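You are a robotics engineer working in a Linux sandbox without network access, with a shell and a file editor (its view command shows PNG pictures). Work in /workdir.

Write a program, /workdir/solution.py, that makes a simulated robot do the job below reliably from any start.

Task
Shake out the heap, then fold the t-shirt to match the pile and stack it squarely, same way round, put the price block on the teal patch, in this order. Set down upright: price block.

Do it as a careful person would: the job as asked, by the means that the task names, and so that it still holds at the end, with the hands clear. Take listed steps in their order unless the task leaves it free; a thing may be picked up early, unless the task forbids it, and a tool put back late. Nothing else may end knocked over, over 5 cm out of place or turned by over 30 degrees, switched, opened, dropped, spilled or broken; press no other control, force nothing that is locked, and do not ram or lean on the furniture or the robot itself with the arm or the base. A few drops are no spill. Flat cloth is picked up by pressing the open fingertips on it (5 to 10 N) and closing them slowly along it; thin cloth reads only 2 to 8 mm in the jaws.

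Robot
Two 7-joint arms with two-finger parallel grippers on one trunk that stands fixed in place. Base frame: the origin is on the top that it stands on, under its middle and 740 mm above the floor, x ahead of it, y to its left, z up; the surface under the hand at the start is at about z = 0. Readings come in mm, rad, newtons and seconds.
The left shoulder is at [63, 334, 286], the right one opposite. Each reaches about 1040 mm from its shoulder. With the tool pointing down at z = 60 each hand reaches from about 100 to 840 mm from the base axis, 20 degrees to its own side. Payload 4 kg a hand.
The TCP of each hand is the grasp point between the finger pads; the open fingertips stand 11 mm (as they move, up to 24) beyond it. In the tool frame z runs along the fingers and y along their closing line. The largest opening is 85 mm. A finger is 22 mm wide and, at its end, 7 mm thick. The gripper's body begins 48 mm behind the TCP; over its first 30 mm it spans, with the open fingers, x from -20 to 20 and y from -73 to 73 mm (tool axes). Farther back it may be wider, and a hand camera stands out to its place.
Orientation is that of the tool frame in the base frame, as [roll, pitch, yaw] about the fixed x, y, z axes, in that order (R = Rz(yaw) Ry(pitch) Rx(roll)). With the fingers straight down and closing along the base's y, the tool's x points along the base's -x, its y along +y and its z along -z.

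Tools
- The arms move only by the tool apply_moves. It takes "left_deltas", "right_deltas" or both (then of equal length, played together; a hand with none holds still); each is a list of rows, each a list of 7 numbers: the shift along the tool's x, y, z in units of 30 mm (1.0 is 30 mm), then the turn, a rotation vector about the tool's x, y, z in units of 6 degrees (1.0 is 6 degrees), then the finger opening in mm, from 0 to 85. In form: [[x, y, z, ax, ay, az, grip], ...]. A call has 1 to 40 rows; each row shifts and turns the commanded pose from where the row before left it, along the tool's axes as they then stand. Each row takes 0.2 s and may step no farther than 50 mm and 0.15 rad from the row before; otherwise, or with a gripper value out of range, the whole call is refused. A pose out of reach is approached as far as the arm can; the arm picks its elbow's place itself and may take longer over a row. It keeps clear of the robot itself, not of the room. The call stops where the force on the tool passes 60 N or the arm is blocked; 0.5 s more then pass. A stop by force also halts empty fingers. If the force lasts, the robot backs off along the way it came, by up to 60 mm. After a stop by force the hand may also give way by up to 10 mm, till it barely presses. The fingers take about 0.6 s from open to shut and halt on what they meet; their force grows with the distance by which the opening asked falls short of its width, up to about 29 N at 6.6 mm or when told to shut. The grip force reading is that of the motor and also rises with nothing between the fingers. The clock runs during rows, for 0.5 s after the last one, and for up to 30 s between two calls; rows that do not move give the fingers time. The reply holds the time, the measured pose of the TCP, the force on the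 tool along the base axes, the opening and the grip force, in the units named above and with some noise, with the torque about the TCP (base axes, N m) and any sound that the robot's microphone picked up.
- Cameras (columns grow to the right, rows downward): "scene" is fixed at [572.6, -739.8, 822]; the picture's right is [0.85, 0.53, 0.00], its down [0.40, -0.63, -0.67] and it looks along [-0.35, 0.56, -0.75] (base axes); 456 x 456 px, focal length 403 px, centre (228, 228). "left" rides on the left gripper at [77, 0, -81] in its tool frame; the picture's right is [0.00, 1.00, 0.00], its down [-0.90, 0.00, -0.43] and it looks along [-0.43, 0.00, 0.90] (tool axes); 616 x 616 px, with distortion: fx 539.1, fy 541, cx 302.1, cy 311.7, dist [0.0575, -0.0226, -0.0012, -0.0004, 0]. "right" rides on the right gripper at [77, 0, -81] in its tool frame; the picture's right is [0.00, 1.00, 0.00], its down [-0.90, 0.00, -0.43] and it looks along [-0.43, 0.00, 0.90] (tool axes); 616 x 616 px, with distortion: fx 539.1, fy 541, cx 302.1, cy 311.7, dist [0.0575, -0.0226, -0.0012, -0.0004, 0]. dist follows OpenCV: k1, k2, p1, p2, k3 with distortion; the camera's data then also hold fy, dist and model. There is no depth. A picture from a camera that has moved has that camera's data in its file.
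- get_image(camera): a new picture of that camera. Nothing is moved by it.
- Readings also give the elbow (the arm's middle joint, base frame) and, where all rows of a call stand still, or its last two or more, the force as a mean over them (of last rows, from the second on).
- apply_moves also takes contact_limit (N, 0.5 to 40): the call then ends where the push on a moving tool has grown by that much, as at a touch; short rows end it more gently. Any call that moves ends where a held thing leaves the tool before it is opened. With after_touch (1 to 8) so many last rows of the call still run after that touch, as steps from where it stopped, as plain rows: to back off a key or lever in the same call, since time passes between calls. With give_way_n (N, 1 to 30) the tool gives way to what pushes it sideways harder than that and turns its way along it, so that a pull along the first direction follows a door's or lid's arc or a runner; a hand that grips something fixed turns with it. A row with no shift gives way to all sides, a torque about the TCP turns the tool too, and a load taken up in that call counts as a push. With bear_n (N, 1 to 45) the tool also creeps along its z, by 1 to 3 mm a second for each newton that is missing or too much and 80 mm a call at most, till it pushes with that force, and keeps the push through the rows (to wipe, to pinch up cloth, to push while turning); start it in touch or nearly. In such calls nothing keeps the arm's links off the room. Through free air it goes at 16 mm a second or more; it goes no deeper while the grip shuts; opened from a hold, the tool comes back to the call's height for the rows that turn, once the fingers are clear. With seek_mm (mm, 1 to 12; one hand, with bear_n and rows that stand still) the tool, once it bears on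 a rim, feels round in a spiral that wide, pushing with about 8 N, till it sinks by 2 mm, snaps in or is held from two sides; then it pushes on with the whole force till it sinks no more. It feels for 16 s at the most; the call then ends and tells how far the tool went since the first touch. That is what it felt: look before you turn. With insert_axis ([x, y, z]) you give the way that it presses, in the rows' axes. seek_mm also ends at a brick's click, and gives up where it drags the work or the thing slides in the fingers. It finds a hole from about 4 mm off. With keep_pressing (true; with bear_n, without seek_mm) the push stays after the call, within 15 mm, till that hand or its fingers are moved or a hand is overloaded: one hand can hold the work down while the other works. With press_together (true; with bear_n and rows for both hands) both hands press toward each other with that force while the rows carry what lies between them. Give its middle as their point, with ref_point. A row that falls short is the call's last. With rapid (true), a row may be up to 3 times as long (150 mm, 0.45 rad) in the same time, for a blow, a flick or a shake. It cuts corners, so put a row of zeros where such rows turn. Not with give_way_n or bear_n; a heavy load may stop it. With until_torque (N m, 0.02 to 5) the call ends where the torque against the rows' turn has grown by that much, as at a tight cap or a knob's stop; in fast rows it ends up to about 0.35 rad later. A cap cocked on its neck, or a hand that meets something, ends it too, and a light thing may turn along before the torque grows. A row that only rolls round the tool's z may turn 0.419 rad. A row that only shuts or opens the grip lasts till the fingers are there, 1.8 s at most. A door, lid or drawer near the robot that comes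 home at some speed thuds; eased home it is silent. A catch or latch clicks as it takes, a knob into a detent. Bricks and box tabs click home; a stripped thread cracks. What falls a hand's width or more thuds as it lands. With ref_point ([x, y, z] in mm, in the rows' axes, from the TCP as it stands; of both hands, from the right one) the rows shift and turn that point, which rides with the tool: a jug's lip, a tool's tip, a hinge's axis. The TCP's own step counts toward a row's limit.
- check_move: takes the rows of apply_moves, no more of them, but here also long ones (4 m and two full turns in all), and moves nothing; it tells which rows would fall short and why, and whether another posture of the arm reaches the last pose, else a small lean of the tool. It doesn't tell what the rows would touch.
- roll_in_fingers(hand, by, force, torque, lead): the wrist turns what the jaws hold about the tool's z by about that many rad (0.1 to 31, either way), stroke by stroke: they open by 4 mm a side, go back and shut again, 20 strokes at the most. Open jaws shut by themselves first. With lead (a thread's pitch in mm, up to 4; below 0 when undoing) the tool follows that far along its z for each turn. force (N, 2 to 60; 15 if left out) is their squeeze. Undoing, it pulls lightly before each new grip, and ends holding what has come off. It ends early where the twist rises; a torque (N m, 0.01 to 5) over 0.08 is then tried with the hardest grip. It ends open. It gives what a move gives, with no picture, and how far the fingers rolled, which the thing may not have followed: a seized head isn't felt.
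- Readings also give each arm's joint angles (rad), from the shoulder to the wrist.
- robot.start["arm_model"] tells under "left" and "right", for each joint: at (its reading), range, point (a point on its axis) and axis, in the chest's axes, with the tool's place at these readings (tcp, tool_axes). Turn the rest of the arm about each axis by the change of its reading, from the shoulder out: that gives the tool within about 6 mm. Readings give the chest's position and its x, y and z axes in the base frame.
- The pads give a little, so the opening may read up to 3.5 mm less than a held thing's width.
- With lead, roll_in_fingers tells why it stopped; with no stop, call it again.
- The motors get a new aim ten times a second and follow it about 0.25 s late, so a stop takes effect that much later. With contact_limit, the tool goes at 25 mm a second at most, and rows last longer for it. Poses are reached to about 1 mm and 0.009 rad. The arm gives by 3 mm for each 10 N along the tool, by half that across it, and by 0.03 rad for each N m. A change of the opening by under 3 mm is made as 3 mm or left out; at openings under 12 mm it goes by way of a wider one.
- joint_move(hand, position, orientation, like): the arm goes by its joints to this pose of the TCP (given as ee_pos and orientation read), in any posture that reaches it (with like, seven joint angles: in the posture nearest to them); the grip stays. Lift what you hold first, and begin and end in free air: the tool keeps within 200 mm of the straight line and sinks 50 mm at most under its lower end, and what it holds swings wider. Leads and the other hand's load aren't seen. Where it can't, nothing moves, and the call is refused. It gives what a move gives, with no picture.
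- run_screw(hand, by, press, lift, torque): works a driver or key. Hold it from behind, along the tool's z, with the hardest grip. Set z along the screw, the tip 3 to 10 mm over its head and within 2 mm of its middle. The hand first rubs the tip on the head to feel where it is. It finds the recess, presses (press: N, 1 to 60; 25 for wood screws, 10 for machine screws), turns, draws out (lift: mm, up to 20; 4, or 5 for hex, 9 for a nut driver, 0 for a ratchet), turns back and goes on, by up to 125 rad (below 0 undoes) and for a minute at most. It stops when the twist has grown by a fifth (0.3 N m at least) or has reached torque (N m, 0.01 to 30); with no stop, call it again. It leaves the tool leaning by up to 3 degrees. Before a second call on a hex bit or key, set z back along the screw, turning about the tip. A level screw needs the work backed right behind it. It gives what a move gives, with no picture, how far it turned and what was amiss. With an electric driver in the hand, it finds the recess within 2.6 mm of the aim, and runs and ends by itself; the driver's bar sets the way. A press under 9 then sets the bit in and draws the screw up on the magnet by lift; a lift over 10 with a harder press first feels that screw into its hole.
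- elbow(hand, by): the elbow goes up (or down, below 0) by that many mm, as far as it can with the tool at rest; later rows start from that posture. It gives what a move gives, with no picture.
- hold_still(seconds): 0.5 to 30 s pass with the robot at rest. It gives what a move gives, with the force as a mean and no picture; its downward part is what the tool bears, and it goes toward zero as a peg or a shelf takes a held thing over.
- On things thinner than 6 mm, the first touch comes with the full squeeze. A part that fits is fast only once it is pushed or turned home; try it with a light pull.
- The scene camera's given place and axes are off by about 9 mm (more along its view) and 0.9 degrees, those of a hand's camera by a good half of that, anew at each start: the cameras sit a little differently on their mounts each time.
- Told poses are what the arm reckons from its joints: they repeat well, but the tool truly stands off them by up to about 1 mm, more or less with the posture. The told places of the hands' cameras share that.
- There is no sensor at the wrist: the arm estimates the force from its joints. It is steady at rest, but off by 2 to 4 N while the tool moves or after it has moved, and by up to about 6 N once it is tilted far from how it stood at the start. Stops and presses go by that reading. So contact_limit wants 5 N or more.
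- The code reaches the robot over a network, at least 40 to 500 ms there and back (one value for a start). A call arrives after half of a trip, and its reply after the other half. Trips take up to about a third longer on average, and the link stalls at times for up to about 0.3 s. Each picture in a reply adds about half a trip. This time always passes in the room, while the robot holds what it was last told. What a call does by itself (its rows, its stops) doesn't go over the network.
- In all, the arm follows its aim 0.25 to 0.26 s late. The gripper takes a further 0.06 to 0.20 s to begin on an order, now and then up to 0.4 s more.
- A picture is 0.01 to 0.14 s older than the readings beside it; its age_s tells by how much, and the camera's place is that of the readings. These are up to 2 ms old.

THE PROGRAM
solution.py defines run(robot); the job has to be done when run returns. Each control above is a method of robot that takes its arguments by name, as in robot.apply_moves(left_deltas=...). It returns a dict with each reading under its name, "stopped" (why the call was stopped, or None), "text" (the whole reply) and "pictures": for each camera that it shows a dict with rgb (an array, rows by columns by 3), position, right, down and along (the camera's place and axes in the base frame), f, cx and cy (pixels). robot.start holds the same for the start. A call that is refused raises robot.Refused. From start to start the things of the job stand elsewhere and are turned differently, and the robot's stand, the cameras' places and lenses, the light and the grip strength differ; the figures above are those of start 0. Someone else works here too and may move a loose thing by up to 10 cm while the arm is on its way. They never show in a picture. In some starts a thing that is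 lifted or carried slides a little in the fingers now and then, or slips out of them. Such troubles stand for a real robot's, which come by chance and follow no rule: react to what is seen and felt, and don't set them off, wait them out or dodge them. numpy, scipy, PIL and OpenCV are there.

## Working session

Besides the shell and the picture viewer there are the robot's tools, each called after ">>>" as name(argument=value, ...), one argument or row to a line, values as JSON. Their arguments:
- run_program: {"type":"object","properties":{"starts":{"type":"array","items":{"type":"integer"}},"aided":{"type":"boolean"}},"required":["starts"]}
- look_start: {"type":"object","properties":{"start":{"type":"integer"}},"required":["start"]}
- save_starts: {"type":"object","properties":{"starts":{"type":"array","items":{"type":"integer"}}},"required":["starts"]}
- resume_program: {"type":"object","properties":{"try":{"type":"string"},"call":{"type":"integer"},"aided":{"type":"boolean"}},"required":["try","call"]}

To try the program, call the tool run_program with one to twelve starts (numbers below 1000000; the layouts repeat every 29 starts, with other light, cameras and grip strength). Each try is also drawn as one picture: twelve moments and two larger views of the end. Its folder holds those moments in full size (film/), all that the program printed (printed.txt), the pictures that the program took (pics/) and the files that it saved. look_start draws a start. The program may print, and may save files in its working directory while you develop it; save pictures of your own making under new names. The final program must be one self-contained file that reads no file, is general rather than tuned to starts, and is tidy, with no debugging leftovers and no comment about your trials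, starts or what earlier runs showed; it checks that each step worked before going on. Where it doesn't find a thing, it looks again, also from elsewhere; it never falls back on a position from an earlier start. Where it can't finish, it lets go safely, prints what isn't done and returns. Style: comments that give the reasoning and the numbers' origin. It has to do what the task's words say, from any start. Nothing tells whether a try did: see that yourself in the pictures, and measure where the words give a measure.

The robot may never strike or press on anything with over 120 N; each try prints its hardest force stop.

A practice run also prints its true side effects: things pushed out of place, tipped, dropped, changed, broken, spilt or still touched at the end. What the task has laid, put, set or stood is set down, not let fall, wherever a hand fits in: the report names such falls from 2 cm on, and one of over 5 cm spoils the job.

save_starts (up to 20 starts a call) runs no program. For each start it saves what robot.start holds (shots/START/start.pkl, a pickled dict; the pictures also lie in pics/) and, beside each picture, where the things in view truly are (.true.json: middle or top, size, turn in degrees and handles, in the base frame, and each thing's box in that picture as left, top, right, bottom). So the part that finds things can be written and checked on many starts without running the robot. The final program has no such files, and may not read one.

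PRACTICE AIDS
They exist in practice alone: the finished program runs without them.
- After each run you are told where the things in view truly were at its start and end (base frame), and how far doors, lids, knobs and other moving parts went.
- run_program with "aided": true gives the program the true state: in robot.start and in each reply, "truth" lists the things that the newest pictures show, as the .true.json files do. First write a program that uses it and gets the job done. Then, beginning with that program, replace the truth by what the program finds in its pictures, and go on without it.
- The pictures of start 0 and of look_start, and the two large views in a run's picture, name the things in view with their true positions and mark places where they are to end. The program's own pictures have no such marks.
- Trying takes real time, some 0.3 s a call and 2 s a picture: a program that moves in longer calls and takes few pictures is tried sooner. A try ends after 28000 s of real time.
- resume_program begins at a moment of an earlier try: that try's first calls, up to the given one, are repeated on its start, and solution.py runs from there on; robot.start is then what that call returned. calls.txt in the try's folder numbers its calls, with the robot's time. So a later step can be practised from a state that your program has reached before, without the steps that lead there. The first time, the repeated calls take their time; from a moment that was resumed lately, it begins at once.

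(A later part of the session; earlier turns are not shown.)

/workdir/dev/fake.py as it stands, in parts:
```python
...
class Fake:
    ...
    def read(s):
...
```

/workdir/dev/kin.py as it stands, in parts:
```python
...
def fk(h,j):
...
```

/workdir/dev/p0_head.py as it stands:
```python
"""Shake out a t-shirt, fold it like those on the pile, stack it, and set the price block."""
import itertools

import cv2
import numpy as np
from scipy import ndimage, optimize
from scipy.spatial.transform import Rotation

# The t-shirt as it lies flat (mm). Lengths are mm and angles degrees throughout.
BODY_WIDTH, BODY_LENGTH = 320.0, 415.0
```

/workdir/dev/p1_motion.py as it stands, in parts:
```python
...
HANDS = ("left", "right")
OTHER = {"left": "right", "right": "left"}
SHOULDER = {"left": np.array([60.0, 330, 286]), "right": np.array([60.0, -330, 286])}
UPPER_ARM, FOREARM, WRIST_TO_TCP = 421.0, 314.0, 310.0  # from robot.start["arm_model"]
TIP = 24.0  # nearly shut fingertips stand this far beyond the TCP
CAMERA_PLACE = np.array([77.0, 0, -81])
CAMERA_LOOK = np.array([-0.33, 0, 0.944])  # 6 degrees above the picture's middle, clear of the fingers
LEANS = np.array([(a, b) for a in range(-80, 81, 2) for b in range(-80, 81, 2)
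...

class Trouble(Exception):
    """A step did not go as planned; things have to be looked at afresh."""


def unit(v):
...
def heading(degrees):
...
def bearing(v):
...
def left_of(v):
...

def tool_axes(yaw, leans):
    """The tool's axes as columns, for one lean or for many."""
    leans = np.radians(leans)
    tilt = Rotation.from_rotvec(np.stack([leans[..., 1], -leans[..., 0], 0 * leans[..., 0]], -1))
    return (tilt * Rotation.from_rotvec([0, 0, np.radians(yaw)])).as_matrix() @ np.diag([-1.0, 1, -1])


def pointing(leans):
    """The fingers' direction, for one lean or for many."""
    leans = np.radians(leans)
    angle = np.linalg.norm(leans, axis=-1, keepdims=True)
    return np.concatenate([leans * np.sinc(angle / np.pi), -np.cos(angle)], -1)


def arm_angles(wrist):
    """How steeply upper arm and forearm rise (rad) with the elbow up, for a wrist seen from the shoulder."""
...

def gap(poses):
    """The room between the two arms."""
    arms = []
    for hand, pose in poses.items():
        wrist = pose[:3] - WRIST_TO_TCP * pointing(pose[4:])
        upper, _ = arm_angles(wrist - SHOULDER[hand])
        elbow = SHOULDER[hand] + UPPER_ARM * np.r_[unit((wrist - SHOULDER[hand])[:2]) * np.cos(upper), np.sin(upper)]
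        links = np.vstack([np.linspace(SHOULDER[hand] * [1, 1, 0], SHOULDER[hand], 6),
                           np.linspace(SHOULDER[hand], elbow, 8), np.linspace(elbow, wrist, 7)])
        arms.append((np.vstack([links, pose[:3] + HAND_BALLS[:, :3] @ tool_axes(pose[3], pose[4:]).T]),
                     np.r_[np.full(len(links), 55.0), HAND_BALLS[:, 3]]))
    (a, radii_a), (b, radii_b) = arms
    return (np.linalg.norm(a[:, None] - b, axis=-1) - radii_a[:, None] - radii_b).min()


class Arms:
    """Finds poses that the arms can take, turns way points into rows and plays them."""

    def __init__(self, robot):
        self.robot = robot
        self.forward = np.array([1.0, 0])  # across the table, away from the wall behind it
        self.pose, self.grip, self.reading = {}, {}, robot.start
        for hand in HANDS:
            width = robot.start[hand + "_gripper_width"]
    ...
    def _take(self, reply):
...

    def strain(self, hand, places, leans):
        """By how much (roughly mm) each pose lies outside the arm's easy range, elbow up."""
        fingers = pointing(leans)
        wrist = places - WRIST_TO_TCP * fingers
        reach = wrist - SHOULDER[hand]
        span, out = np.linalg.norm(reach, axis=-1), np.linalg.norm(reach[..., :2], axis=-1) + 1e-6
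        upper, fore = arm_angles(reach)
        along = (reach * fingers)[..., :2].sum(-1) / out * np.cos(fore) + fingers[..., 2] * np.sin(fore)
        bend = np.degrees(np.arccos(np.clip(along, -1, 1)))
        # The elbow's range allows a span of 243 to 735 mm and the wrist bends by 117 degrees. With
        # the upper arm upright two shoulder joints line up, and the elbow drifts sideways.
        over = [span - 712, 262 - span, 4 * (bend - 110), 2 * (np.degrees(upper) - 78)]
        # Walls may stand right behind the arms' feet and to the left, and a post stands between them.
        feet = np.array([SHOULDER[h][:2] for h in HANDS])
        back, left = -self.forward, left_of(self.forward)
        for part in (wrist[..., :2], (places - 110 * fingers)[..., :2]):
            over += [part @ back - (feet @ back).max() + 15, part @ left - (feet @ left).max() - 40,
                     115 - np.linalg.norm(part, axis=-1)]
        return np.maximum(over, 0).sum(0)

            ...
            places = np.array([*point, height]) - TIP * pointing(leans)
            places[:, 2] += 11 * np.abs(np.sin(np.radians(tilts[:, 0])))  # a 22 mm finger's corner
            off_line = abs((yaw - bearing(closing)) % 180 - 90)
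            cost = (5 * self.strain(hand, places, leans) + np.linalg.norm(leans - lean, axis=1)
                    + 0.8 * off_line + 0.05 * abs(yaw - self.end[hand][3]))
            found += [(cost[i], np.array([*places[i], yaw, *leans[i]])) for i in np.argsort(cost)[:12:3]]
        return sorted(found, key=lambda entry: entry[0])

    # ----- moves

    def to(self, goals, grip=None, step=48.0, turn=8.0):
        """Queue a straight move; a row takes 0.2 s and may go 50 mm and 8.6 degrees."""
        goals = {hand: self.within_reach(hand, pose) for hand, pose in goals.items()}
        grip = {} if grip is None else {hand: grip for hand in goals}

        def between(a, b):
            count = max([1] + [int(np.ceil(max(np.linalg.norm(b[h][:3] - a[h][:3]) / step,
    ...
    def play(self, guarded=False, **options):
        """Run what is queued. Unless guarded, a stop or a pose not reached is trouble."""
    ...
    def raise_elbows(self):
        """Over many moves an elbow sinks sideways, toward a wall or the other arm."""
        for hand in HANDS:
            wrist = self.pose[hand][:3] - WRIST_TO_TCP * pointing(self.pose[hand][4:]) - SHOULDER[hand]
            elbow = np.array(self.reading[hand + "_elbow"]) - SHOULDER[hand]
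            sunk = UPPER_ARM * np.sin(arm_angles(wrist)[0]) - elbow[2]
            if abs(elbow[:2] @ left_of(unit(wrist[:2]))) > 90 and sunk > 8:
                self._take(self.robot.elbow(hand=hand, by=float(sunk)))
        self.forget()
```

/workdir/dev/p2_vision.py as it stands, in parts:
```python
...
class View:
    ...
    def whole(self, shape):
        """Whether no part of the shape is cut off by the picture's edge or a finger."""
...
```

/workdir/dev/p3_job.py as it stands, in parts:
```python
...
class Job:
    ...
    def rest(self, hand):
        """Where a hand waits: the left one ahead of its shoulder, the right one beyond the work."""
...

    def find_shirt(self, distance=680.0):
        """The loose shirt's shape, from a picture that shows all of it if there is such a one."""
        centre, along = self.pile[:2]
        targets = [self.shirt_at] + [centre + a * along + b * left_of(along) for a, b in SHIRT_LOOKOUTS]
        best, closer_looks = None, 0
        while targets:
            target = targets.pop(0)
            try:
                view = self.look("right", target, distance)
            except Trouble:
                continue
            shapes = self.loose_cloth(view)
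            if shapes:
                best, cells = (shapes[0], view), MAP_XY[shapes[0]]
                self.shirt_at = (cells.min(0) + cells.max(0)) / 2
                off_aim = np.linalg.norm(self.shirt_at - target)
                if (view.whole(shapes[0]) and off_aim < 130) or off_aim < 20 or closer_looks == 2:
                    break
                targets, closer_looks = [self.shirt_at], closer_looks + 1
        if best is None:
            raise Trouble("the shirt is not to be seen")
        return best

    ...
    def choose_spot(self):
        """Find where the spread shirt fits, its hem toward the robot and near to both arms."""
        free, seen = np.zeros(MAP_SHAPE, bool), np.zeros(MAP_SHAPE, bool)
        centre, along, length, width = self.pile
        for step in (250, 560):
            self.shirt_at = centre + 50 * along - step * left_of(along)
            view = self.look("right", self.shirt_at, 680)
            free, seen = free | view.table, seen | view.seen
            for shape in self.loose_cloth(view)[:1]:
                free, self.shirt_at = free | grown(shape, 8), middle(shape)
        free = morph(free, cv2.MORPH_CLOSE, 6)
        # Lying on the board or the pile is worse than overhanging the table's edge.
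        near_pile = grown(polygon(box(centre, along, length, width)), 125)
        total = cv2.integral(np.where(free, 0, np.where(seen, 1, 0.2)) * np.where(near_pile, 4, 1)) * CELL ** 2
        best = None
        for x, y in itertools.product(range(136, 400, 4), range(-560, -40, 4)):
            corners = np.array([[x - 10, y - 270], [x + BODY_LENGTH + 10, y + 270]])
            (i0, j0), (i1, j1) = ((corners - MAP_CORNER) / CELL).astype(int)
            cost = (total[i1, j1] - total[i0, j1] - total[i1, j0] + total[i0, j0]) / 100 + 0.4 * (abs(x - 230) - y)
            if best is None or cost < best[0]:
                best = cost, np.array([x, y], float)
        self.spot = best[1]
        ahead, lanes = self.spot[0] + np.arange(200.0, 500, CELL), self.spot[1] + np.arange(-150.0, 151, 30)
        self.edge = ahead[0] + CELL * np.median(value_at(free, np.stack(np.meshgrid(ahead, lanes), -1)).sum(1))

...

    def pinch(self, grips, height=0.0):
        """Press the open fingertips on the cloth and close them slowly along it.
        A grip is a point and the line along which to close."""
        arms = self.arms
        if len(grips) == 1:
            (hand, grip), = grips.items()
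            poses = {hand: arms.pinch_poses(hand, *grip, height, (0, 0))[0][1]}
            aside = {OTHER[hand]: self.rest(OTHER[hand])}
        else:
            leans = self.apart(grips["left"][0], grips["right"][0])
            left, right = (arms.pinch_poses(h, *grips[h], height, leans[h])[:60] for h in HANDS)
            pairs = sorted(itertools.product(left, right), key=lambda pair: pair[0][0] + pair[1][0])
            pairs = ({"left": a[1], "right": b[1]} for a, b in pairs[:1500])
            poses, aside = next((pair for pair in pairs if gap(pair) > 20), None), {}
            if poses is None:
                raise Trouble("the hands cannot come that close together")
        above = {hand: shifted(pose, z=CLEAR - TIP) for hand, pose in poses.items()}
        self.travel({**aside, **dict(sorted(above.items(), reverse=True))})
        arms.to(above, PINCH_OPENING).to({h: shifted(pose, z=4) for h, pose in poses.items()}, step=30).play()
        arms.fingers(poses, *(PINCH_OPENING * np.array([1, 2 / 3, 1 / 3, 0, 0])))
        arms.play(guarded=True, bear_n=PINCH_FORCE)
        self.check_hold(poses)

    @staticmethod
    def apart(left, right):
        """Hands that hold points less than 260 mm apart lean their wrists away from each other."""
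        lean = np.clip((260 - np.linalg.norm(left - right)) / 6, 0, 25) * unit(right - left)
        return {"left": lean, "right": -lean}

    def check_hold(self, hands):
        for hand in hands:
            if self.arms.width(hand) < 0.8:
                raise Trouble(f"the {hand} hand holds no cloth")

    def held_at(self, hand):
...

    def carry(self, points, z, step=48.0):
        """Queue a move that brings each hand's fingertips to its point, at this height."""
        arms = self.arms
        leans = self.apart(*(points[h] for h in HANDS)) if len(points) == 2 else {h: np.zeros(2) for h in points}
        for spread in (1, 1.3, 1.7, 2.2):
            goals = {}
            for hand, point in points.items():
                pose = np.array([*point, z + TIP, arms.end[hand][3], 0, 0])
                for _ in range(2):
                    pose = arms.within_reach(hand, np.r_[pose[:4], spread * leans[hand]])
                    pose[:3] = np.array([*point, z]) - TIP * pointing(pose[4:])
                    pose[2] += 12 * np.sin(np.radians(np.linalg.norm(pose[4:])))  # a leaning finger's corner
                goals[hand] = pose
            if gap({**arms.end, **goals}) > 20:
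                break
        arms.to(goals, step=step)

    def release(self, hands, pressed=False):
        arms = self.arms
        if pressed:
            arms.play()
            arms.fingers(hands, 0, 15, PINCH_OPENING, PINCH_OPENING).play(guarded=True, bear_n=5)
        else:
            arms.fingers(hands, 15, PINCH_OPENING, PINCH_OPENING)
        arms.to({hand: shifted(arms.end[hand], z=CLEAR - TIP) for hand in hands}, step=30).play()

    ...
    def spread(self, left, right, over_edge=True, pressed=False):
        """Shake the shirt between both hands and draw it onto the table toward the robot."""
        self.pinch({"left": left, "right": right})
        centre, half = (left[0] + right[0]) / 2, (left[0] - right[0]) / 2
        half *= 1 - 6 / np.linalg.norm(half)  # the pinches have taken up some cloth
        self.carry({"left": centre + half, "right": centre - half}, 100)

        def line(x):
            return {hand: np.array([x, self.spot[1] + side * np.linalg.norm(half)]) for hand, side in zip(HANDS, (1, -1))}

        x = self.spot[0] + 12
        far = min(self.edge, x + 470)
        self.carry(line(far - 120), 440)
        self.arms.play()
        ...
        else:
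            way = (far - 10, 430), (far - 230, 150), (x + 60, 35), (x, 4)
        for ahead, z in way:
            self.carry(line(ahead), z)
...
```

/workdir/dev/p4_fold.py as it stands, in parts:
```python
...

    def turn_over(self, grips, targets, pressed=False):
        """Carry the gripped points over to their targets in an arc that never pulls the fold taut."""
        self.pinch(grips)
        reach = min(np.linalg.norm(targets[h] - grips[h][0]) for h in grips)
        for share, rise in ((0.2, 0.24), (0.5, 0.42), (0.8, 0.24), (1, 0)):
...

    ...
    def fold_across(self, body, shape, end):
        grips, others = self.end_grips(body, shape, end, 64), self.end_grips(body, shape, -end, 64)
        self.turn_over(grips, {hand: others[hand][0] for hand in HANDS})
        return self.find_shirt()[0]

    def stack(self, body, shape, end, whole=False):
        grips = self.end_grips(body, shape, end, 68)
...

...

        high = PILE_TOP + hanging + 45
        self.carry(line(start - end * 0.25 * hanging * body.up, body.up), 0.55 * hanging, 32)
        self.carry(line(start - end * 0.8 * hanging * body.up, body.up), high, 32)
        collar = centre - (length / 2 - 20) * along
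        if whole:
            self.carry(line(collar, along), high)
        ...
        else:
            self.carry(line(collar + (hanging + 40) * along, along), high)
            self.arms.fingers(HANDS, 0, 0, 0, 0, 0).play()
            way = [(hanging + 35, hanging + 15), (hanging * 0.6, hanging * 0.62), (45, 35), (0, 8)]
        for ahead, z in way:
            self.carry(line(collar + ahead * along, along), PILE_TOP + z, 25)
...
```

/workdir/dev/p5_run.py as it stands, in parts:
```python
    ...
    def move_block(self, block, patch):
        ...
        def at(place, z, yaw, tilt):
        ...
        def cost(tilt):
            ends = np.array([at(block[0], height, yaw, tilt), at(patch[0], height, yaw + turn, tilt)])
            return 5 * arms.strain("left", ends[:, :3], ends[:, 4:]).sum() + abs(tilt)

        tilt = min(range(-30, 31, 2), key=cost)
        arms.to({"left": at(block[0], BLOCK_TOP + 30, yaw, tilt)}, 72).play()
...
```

```bash
cd /workdir && python3 - <<'E'
s=open('dev/p1_motion.py').read()
a=s.index('CAMERA_LOOK =');b=s.index('class Trouble')
s=s[:a]+'''CAMERA_LOOK = np.array([-0.267, 0, 0.964])  # 10 degrees above the picture's middle, clear of the fingers
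LEANS = np.array([(a, b) for a in range(-81, 82, 3) for b in range(-81, 82, 3) if np.hypot(a, b) <= 81], float)
# Balls that enclose wrist, gripper, cameras and lastly the fingers: x, y, z in the tool frame, and radius.
HAND_BALLS = np.array([(0, 0, -300, 48), (0, 0, -245, 48), (0, 0, -190, 48), (0, 0, -140, 46), (0, 0, -95, 43),
                       (0, 40, -55, 26), (0, -40, -55, 26), (78, 0, -88, 29), (55, 0, -165, 46),
                       (0, 16, -5, 20), (0, -16, -5, 20)], float)
# The post and the arms' feet: x, y, radius and height.
PILLARS = np.array([(0, 0, 35, 2000), (60, 330, 50, 360), (60, -330, 50, 360)], float)


'''+s[b:]
a=s.index('def tool_axes');b=s.index('def pointing')
s=s[:a]+'''def tool_axes(yaw, leans):
    """The tool's axes as columns, for one lean or for many."""
    leans, (c, s) = np.radians(leans), heading(yaw)
    tilt = Rotation.from_rotvec(np.stack([leans[..., 1], -leans[..., 0], 0 * leans[..., 0]], -1))
    return tilt.as_matrix() @ np.array([[-c, -s, 0], [-s, c, 0], [0, 0, -1]])


'''+s[b:]
a=s.index('def gap(');b=s.index('class Arms')
s=s[:a]+'''def arm_balls(hand, pose):
    """Balls (x, y, z, radius) that enclose the whole arm."""
    shoulder, wrist = SHOULDER[hand], pose[:3] - WRIST_TO_TCP * pointing(pose[4:])
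    upper, _ = arm_angles(wrist - shoulder)
    elbow = shoulder + UPPER_ARM * np.r_[unit((wrist - shoulder)[:2]) * np.cos(upper), np.sin(upper)]
    links = np.vstack([np.linspace(shoulder, elbow, 8), np.linspace(elbow, wrist, 6)])
    return np.vstack([np.c_[links, np.full(len(links), 56.0)],
                      np.c_[pose[:3] + HAND_BALLS[:, :3] @ tool_axes(pose[3], pose[4:]).T, HAND_BALLS[:, 3]]])


def room_between(a, b):
    return (np.linalg.norm(a[:, None, :3] - b[:, :3], axis=-1) - a[:, None, 3] - b[:, 3]).min()


def gap(poses):
    return room_between(*(arm_balls(hand, poses[hand]) for hand in HANDS))


def best_together(choices):
    """Of each hand's (cost, pose) choices, the cheapest that leave room between the arms."""
    choices = {hand: sorted(found, key=lambda choice: choice[0])[:150] for hand, found in choices.items()}
    if len(choices) == 1:
        return {hand: found[0][1] for hand, found in choices.items()}
    left, right = choices["left"], choices["right"]
    balls = functools.cache(lambda hand, i: arm_balls(hand, choices[hand][i][1]))
    costs = np.add.outer([cost for cost, _ in left], [cost for cost, _ in right])
    for i, j in zip(*np.unravel_index(np.argsort(costs, axis=None), costs.shape)):
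        if room_between(balls("left", i), balls("right", j)) > 25:
            return {"left": left[i][1], "right": right[j][1]}
    raise Trouble("the hands cannot come that close together")


'''+s[b:]
a=s.index('    def strain(');b=s.index('    # ----- moves')
s=s[:a]+'''    def strain(self, hand, places, yaw, leans):
        """By how much (roughly mm) each pose lies outside the arm's easy range, elbow up."""
        axes = tool_axes(yaw, leans)
        fingers = axes[..., 2]
        wrist = places - WRIST_TO_TCP * fingers - SHOULDER[hand]
        span, out = np.linalg.norm(wrist, axis=-1), np.linalg.norm(wrist[..., :2], axis=-1) + 1e-6
        upper, fore = arm_angles(wrist)
        along = (wrist * fingers)[..., :2].sum(-1) / out * np.cos(fore) + fingers[..., 2] * np.sin(fore)
        bend = np.degrees(np.arccos(np.clip(along, -1, 1)))
        roll = yaw - 180 - np.degrees(np.arctan2(wrist[..., 1], wrist[..., 0]))
        # The elbow's range allows a span of 243 to 735 mm; the wrist bends by 117 degrees and rolls by
        # 175. With the upper arm upright two shoulder joints line up, and the elbow drifts sideways.
        over = [span - 712, 258 - span, 4 * (bend - 110), 2 * (np.abs(roll) - 150), 2 * (np.degrees(upper) - 78)]
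        # Walls may stand right behind the arms' feet and to the left of them.
        balls = places[..., None, :] + HAND_BALLS[:, :3] @ np.swapaxes(axes, -1, -2)
        radii = HAND_BALLS[:, 3]
        for outward, room in ((-self.forward, 35), (left_of(self.forward), 95)):
            over.append((balls[..., :2] @ outward + radii).max(-1) - (PILLARS[:, :2] @ outward).max() - room)
        for x, y, radius, height in PILLARS:
            beside = np.hypot(balls[..., 0] - x, balls[..., 1] - y) - radius
            over.append(15 + (radii - np.maximum(beside, balls[..., 2] - height)).max(-1))
        over.append(4 + (radii - balls[..., 2])[..., :-2].max(-1))
        return np.maximum(over, 0).sum(0)

    def within_reach(self, hand, pose):
        """The pose with its lean changed as little as the arm needs."""
        pose = np.array(pose, float)
        if self.strain(hand, pose[:3], pose[3], pose[4:]) > 3:
            cost = 3 * self.strain(hand, pose[:3], pose[3], LEANS) + np.linalg.norm(LEANS - pose[4:], axis=1)
            pose[4:] = LEANS[np.argmin(cost)]
        return pose

    def view_pose(self, hand, target, distance, yaw, other):
        """A pose from which the hand's camera looks at the target as steeply as the arm allows,
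        clear of the other hand's pose; from less far, if need be."""
        axes = tool_axes(yaw, LEANS)
        look, found = axes @ CAMERA_LOOK, []
        slant = np.degrees(np.arccos(np.clip(-look[:, 2], -1, 1)))
        for nearer in (0, 30, 60, 100):
            places = target - (distance - nearer) * look - axes @ CAMERA_PLACE
            easy = (self.strain(hand, places, yaw, LEANS) < 3) & (places[:, 2] > 140) & (slant < 55)
            found += [(slant[i] + nearer / 6, np.array([*places[i], yaw, *LEANS[i]])) for i in np.flatnonzero(easy)]
        other = arm_balls(OTHER[hand], other)
        for _, pose in sorted(found, key=lambda choice: choice[0]):
            if room_between(arm_balls(hand, pose), other) > 60:
                return pose
        raise Trouble(f"the {hand} camera cannot get there")

    def tip_poses(self, hand, point, yaw, leans, count):
        """The few cheapest (cost, pose) that put the fingertips at the point."""
        places = point - TIP * pointing(leans)
        sizes = np.linalg.norm(leans, axis=1)
        places[:, 2] += 11 * np.sin(np.radians(sizes))  # a leaning finger, 22 mm wide, touches with a corner
        cost = (5 * self.strain(hand, places, yaw, leans) + sizes
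                + 0.4 * np.linalg.norm(leans - self.end[hand][4:], axis=1))
        return [(cost[i], np.array([*places[i], yaw, *leans[i]])) for i in np.argsort(cost)[:count]]

    def pinch_poses(self, hand, point, closing):
        """Choices for closing along a line. The tool may lean only about that line, or one fingertip
        would stay in the air; where that won't do, the line is turned."""
        found = []
        for yaw in range(60, 261, 8):
            off_line = abs((yaw - bearing(closing)) % 180 - 90)
            found += [(cost + 0.8 * off_line + 0.05 * abs(yaw - 140), pose) for cost, pose in
                      self.tip_poses(hand, point, yaw, np.arange(-48.0, 49, 4)[:, None] * heading(yaw), 10)]
        return found

'''+s[b:]
open('dev/p1_motion.py','w').write(s)
s=open('dev/p0_head.py').read().replace('import itertools','import functools\nimport itertools'); open('dev/p0_head.py','w').write(s)

s=open('dev/p3_job.py').read()
a=s.index('        if len(grips) == 1:');b=s.index('        above = {')
s=s[:a]+'''        poses = best_together({hand: arms.pinch_poses(hand, np.array([*point, height]), closing)
                               for hand, (point, closing) in grips.items()})
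        aside = {hand: self.rest(hand) for hand in HANDS if hand not in grips}
'''+s[b:]
a=s.index('    @staticmethod\n    def apart');b=s.index('    def check_hold')
s=s[:a]+s[b:]
a=s.index('    def carry(');b=s.index('    def release')
s=s[:a]+'''    def carry(self, points, z, step=48.0):
        """Queue a move that brings each hand's fingertips to its point, at this height.
        Two hands turn with the line between them."""
        arms, turn = self.arms, 0.0
        if len(points) == 2:
            turn = bearing(points["left"] - points["right"]) - bearing(self.held_at("left") - self.held_at("right"))
        arms.to(best_together({
            hand: arms.tip_poses(hand, np.array([*point, z]), np.clip(arms.end[hand][3] + (turn + 180) % 360 - 180, 60, 260),
                                 LEANS[(LEANS % 6 == 0).all(1)] if len(points) == 2 else LEANS, 150)
            for hand, point in points.items()}), step=step)

'''+s[b:]
s=s.replace('''                if (view.whole(shapes[0]) and off_aim < 130) or off_aim < 20 or closer_looks == 2:''','''                if off_aim < (130 if view.whole(shapes[0]) else 25) or closer_looks == 2:''')
s=s.replace('distance=680.0','distance=660.0').replace('self.shirt_at, 680)','self.shirt_at, 660)')
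open('dev/p3_job.py','w').write(s)
s=open('dev/p4_fold.py').read()
s=s.replace('0.25 * hanging * body.up, body.up), 0.55','0.2 * hanging * body.up, body.up), 0.55').replace('0.8 * hanging * body.up','0.55 * hanging * body.up')
a=s.index('        if whole:');b=s.index('        for ahead, z in way')
s=s[:a]+'''        self.carry(line(collar + (hanging + 40) * along, along), high)
        self.arms.fingers(HANDS, 0, 0, 0, 0, 0).play()
        way = [(hanging + 35, hanging + 15), (hanging * 0.6, hanging * 0.62), (45, 35), (0, 8)]
'''+s[b:]
s=s.replace(', whole=False','')
open('dev/p4_fold.py','w').write(s)
s=open('dev/p5_run.py').read()
a=s.index('            ends = np.array');b=s.index('        tilt = min(')
s=s[:a]+'''            ends = at(block[0], height, yaw, tilt), at(patch[0], height, yaw + turn, tilt)
            return 5 * sum(arms.strain("left", end[:3], end[3], end[4:]) for end in ends) + abs(tilt)

'''+s[b:]
open('dev/p5_run.py','w').write(s)
E
sed -i "/'whole'/d; s/,680)/,660)/g" /tmp/t3.py
(python3 /tmp/t3.py 0 1 10 12 > /tmp/o1 2>&1 & python3 /tmp/t3.py 21 24 26 14 > /tmp/o2 2>&1; wait); cut -c1-1200 /tmp/o1 /tmp/o2
```

```text
0 gap 15@stack1_ back 7@pair cpu 17 ['calr:elbowr', 'pair:elbowr', 'pair2:elbowr', 'hem:elbowl', 'sides:elbowr', 'stack1_:elbowr']
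1 gap 9@stack-1_ back -23@look cpu 16 ['hem:postl-2', 'hem:postl-25', 'hem:postl-26', 'hem:postl-27', 'hem:postl-28', 'hem:postl-31', 'hem:postl-32', 'look:postl-24', 'look:postl-5', 'sides:elbowr', 'across-1_:postl8', 'across-1_:postl4', 'across-1_:postl2']
10 gap 22@stack1_ back -18@pair2 cpu 16 ['sides:elbowr', 'stack-1_:TROUBLE the arms would meet', 'look:postl-13', 'look:postl-32', 'look:postl-16', 'look:postl3', 'look:postl-7', 'look:postl-19', 'look:postl-17', 'look:postl-1', 'stack1_:TROUBLE the arms would meet']
12 gap 7@stack1_ back 4@look cpu 13 ['calr:elbowr', 'cone:elbowr', 'hem:postl4', 'hem:postl-12', 'hem:postl-28', 'hem:postl-27', 'hem:postl-26', 'hem:postl-23', 'look:postl-26', 'look:postl-10', 'sides:elbowr', 'across-1_:postl4', 'across-1_:postl-2', 'across-1_:postl-6', 'across-1_:postl-5', 'across-1_:postl-3', 'across-1_:postl8', 'across-1_:postl2', 'across-1_:postl1', 'across-1_:postl7', 'across1_:postl2', 'across1_:postl-13', 'across1_:postl-8', 'across1_:postl-4', 'across1_:postl-3', 'across1_:postl-0', 'across1_:postl-1', 'across1_:postl5', 'stack1_:postl4', 'stack1_:postl3', 'stack1_:postl2', 'stack1_:postl1', 'stack1_:postl7']
look3 look2 cone21 look4 pair21 look4 pair221 look3 hem21 look4 sides59 across-1_19 stack-1_20 look4 look2 across1_19 stack1_21 look4 look2
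21 gap 15@stack-1_ back -19@look cpu 19 ['calr:elbowr', 'cone:elbowr', 'look:elbowr', 'hem:elbowl', 'sides:elbowr']
24 gap 20@stack-1_ back -11@across1_ cpu 18 ['calr:elbowr', 'pair:elbowr', 'hem:elbowl', 'sides:elbowr', 'across1_:postl-3', 'across1_:postl1', 'across1_:postl9']
26 gap 9@stack1_ back -0@across1_ cpu 16 ['calr:elbowr', 'cone:elbowr', 'hem:postl10', 'hem:postl-7', 'hem:postl-22', 'hem:postl-21', 'hem:postl-20', 'hem:postl-17', 'look:postl-21', 'look:postl-20', 'look:postl-5', 'sides:elbowr', 'across-1_:postl-0', 'across-1_:postl-2', 'across-1_:postl0', 'across-1_:postl7', 'across-1_:postl5', 'across-1_:postl4', 'across1_:postl7', 'across1_:postl-9', 'across1_:postl-24', 'across1_:postl-19', 'across1_:postl-16', 'across1_:postl-15', 'across1_:postl-12', 'across1_:postl-13', 'across1_:postl-17', 'across1_:postl-10', 'across1_:postl3', 'across1_:elbowl']
14 gap 12@stack1_ back -13@pair2 cpu 14 ['hem:elbowr', 'hem:postl9', 'hem:postl-15', 'hem:postl-14', 'hem:postl-19', 'hem:postl-22', 'hem:postl-24', 'hem:postl-23', 'look:postl-5', 'sides:elbowr']
look4 look1 cone20 look4 pair21 look5 pair221 look4 hem22 look4 sides60 across-1_21 stack-1_20 look4 look3 across1_20 stack1_22 look4 look3
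```

```bash
cd /workdir && grep -h -o "\(left\|right\) hand out of reach.*" runs/009_start*/log.txt | cut -c1-200 | head -5; cat > /tmp/t4.py <<'E'
exec(open('/workdir/dev/fake.py').read())
old=Fake.apply_moves
def am(s,**kw):
    r=old(s,**kw); o=[]
    for h in HANDS:
        p,R,pts,_=kin.fk(h,s.j[h]); w=p-310*R[:,2]-SHOULDER[h]; e=pts[3]-SHOULDER[h]
        a=Arms.__new__(Arms); a.pose={}; a._take(r)
        o.append(f"{h[0]}{np.round(a.pose[h]).astype(int)} lat={e[:2]@left_of(unit(w[:2])):.0f} sunk={UPPER_ARM*np.sin(arm_angles(w)[0])-e[2]:.0f}")
    if s.tag in ('hem','pair2'): print(s.tag,*o)
    return r
Fake.apply_moves=am
exec(open('/tmp/t3.py').read().split('\n',1)[1].split("    pts=[")[0].rsplit("print(",1)[0])
E
python3 /tmp/t4.py 12 2>&1 | head -30
```

```text
right hand out of reach, approached as far as the arm can: row 3 (row 3: the arm would meet the other arm; short by 28.0 mm and 0.035 rad)
right hand out of reach, approached as far as the arm can: row 6 (row 6: the arm would meet the other arm; short by 15.0 mm and 0.0 rad)
right hand out of reach, approached as far as the arm can: row 1 (row 1: the arm would meet the other arm; short by 38.0 mm and 0.0 rad)
right hand out of reach, approached as far as the arm can: row 10 (row 10: the arm would meet the other arm; short by 13.0 mm and 0.07 rad)
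pair2 l[ 211 -212  125   92    0    0] lat=-5 sunk=0 r[ 499 -557  125  180    0    0] lat=-61 sunk=7
pair2 l[ 211 -212   28   92    0    0] lat=-6 sunk=0 r[ 499 -557   28  180    0    0] lat=-60 sunk=7
pair2 l[ 211 -212   28   92    0    0] lat=-6 sunk=0 r[ 499 -557   28  180    0    0] lat=-60 sunk=7
pair2 l[ 497 -219  466   60   18  -24] lat=8 sunk=0 r[ 501 -663  465  140    6   -6] lat=-21 sunk=1
pair2 l[ 497 -219  466   60   18  -24] lat=7 sunk=0 r[ 501 -663  465  140    6   -6] lat=-24 sunk=2
pair2 l[ 211 -228  129   60    0    0] lat=-1 sunk=0 r[ 211 -666  129  140    0    0] lat=-49 sunk=4
hem l[ 491 -293  127  252   -3  -18] lat=-57 sunk=17 r[ 489 -595  125  132    0    0] lat=-70 sunk=10
hem l[ 491 -293   30  252   -5  -15] lat=-52 sunk=15 r[ 489 -595   28  132    0    0] lat=-70 sunk=10
hem l[ 491 -293   30  252   -5  -15] lat=-52 sunk=15 r[ 489 -595   28  132    0    0] lat=-70 sunk=10
hem l[ 495 -293  466  252   24  -30] lat=-64 sunk=19 r[ 501 -589  465  132    6    0] lat=-46 sunk=6
hem l[ 495 -293  465  252   24  -30] lat=-64 sunk=19 r[ 501 -589  465  132    6    0] lat=-50 sunk=7
hem l[ 211 -305  129  252    0    0] lat=-96 sunk=34 r[ 211 -589  129  132    0    0] lat=-75 sunk=8
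```

```bash
cd /workdir && python3 - <<'E'
s=open('dev/p1_motion.py').read()
s=s.replace('def pinch_poses(self, hand, point, closing):','def pinch_poses(self, hand, point, closing, strictness):')
s=s.replace('cost + 0.8 * off_line + 0.05 * abs(yaw - 140)','cost + strictness * off_line + 0.15 * abs(yaw - 135)')
s=s.replace('''            if abs(elbow[:2] @ left_of(unit(wrist[:2]))) > 90 and sunk > 8:''','''            if abs(elbow[:2] @ left_of(unit(wrist[:2]))) > 45 and sunk > 10:''')
open('dev/p1_motion.py','w').write(s)
s=open('dev/p3_job.py').read()
s=s.replace('def pinch(self, grips, height=0.0):','def pinch(self, grips, strictness=0.25, height=0.0):')
s=s.replace('A grip is a point and the line along which to close."""','A grip is a point and the line along which to close, which matters little at a tip."""')
s=s.replace('np.array([*point, height]), closing)','np.array([*point, height]), closing, strictness)')
a=s.index('        arms, turn = self.arms, 0.0');b=s.index('    def release')
s=s[:a]+'''        arms, both = self.arms, len(points) == 2
        start = {hand: self.held_at(hand) for hand in points}
        way = {hand: np.array([*point, z]) - start[hand] for hand, point in points.items()}
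        legs = int(max(np.linalg.norm(leg) for leg in way.values()) // (3 * step)) + 1
        for leg in range(1, legs + 1):
            tips, turn = {hand: start[hand] + way[hand] * leg / legs for hand in points}, 0.0
            if both:
                turn = bearing(tips["left"] - tips["right"]) - bearing(self.held_at("left") - self.held_at("right"))
            yaws = {hand: np.clip(arms.end[hand][3] + (turn + 180) % 360 - 180, 60, 260) for hand in points}
            leans = LEANS[(LEANS % 6 == 0).all(1)] if both else LEANS
            arms.to(best_together({h: arms.tip_poses(h, tips[h], yaws[h], leans, 150) for h in points}), step=step)

'''+s[b:]
open('dev/p3_job.py','w').write(s)
s=open('dev/p4_fold.py').read()
s=s.replace('''    def turn_over(self, grips, targets, pressed=False):''','''    def turn_over(self, grips, targets, strictness=0.25, pressed=False):''').replace('''        self.pinch(grips)
        reach''','''        self.pinch(grips, strictness)
        reach''').replace("{hand: others[hand][0] for hand in HANDS})","{hand: others[hand][0] for hand in HANDS}, 0.8)").replace('''        self.pinch(grips)
        start''','''        self.pinch(grips, 0.8)
        start''')
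open('dev/p4_fold.py','w').write(s)
E
(python3 /tmp/t3.py 0 1 10 12 > /tmp/o1 2>&1 & python3 /tmp/t3.py 21 24 26 14 > /tmp/o2 2>&1; wait); cut -c1-700 /tmp/o1 /tmp/o2
```

```text
0 gap 14@stack1_ back 7@pair cpu 14 ['calr:elbowr', 'pair:elbowr', 'pair2:elbowr', 'hem:elbowl', 'sides:elbowr', 'across1_:elbowl']
1 gap 12@stack1_ back -22@look cpu 16 ['hem:postl-1', 'hem:postl-25', 'hem:postl-26', 'hem:postl-28', 'hem:postl-31', 'hem:postl-32', 'look:postl-24', 'look:postl-5', 'sides:elbowr', 'across-1_:elbowl', 'stack-1_:TROUBLE the arms would meet', 'look:elbowr']
10 gap 22@call back -6@cone cpu 19 ['pair:elbowl', 'pair2:elbowr', 'look:elbowl', 'across-1_:elbowl', 'stack-1_:TROUBLE the arms would meet', 'look:postl-13', 'look:postl-32', 'look:postl-16', 'look:postl3', 'look:postl-7', 'look:postl-19', 'look:postl-17', 'look:postl-1', 'stack1_:TROUBLE the arms would meet', 'look:postl7']
12 gap 9@stack-1_ back 1@across1_ cpu 18 ['calr:elbowr', 'cone:elbowr', 'sides:elbowr', 'across1_:postl4', 'across1_:postl-9', 'across1_:postl-22', 'across1_:postl-32', 'across1_:postl-40', 'across1_:postl-24', 'across1_:postl-10', 'across1_:postl-11', 'across1_:postl-13', 'across1_:postl-6', 'across1_:postl7', 'across1_:elbowl']
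look3 look2 cone21 look4 pair22 look4 pair223 look3 hem22 look4 sides54 across-1_19 stack-1_21 look4 look2 across1_21 stack1_21 look4 look2
21 gap 15@stack-1_ back -19@look cpu 15 ['calr:elbowr', 'cone:elbowr', 'look:elbowr', 'hem:elbowl', 'sides:elbowr', 'stack1_:TROUBLE the arms would meet']
24 gap 30@stack1_ back 4@stack1_ cpu 16 ['calr:elbowr', 'pair:elbowr', 'hem:elbowl', 'sides:elbowr', 'stack-1_:elbowl', 'stack-1_:elbowr', 'look:elbowr']
26 gap 13@stack-1_ back -20@across1_ cpu 14 ['calr:elbowr', 'cone:elbowr', 'sides:elbowr', 'across1_:postl5', 'across1_:postl-8', 'across1_:postl-21', 'across1_:postl-31', 'across1_:postl-39', 'across1_:postl-22', 'across1_:postl-7', 'across1_:postl-9', 'across1_:postl-11', 'across1_:postl-4', 'across1_:postl10', 'across1_:elbowl']
14 gap 12@stack-1_ back -10@pair2 cpu 18 ['hem:elbowr', 'hem:postl8', 'hem:postl-16', 'hem:postl-21', 'hem:postl-24', 'hem:postl-25', 'look:postl-7', 'look:elbowr']
look4 look1 cone20 look3 pair21 look5 pair221 look4 hem23 look4 sides53 across-1_21 stack-1_20 look4 look3 across1_21 stack1_22 look6 look3
```

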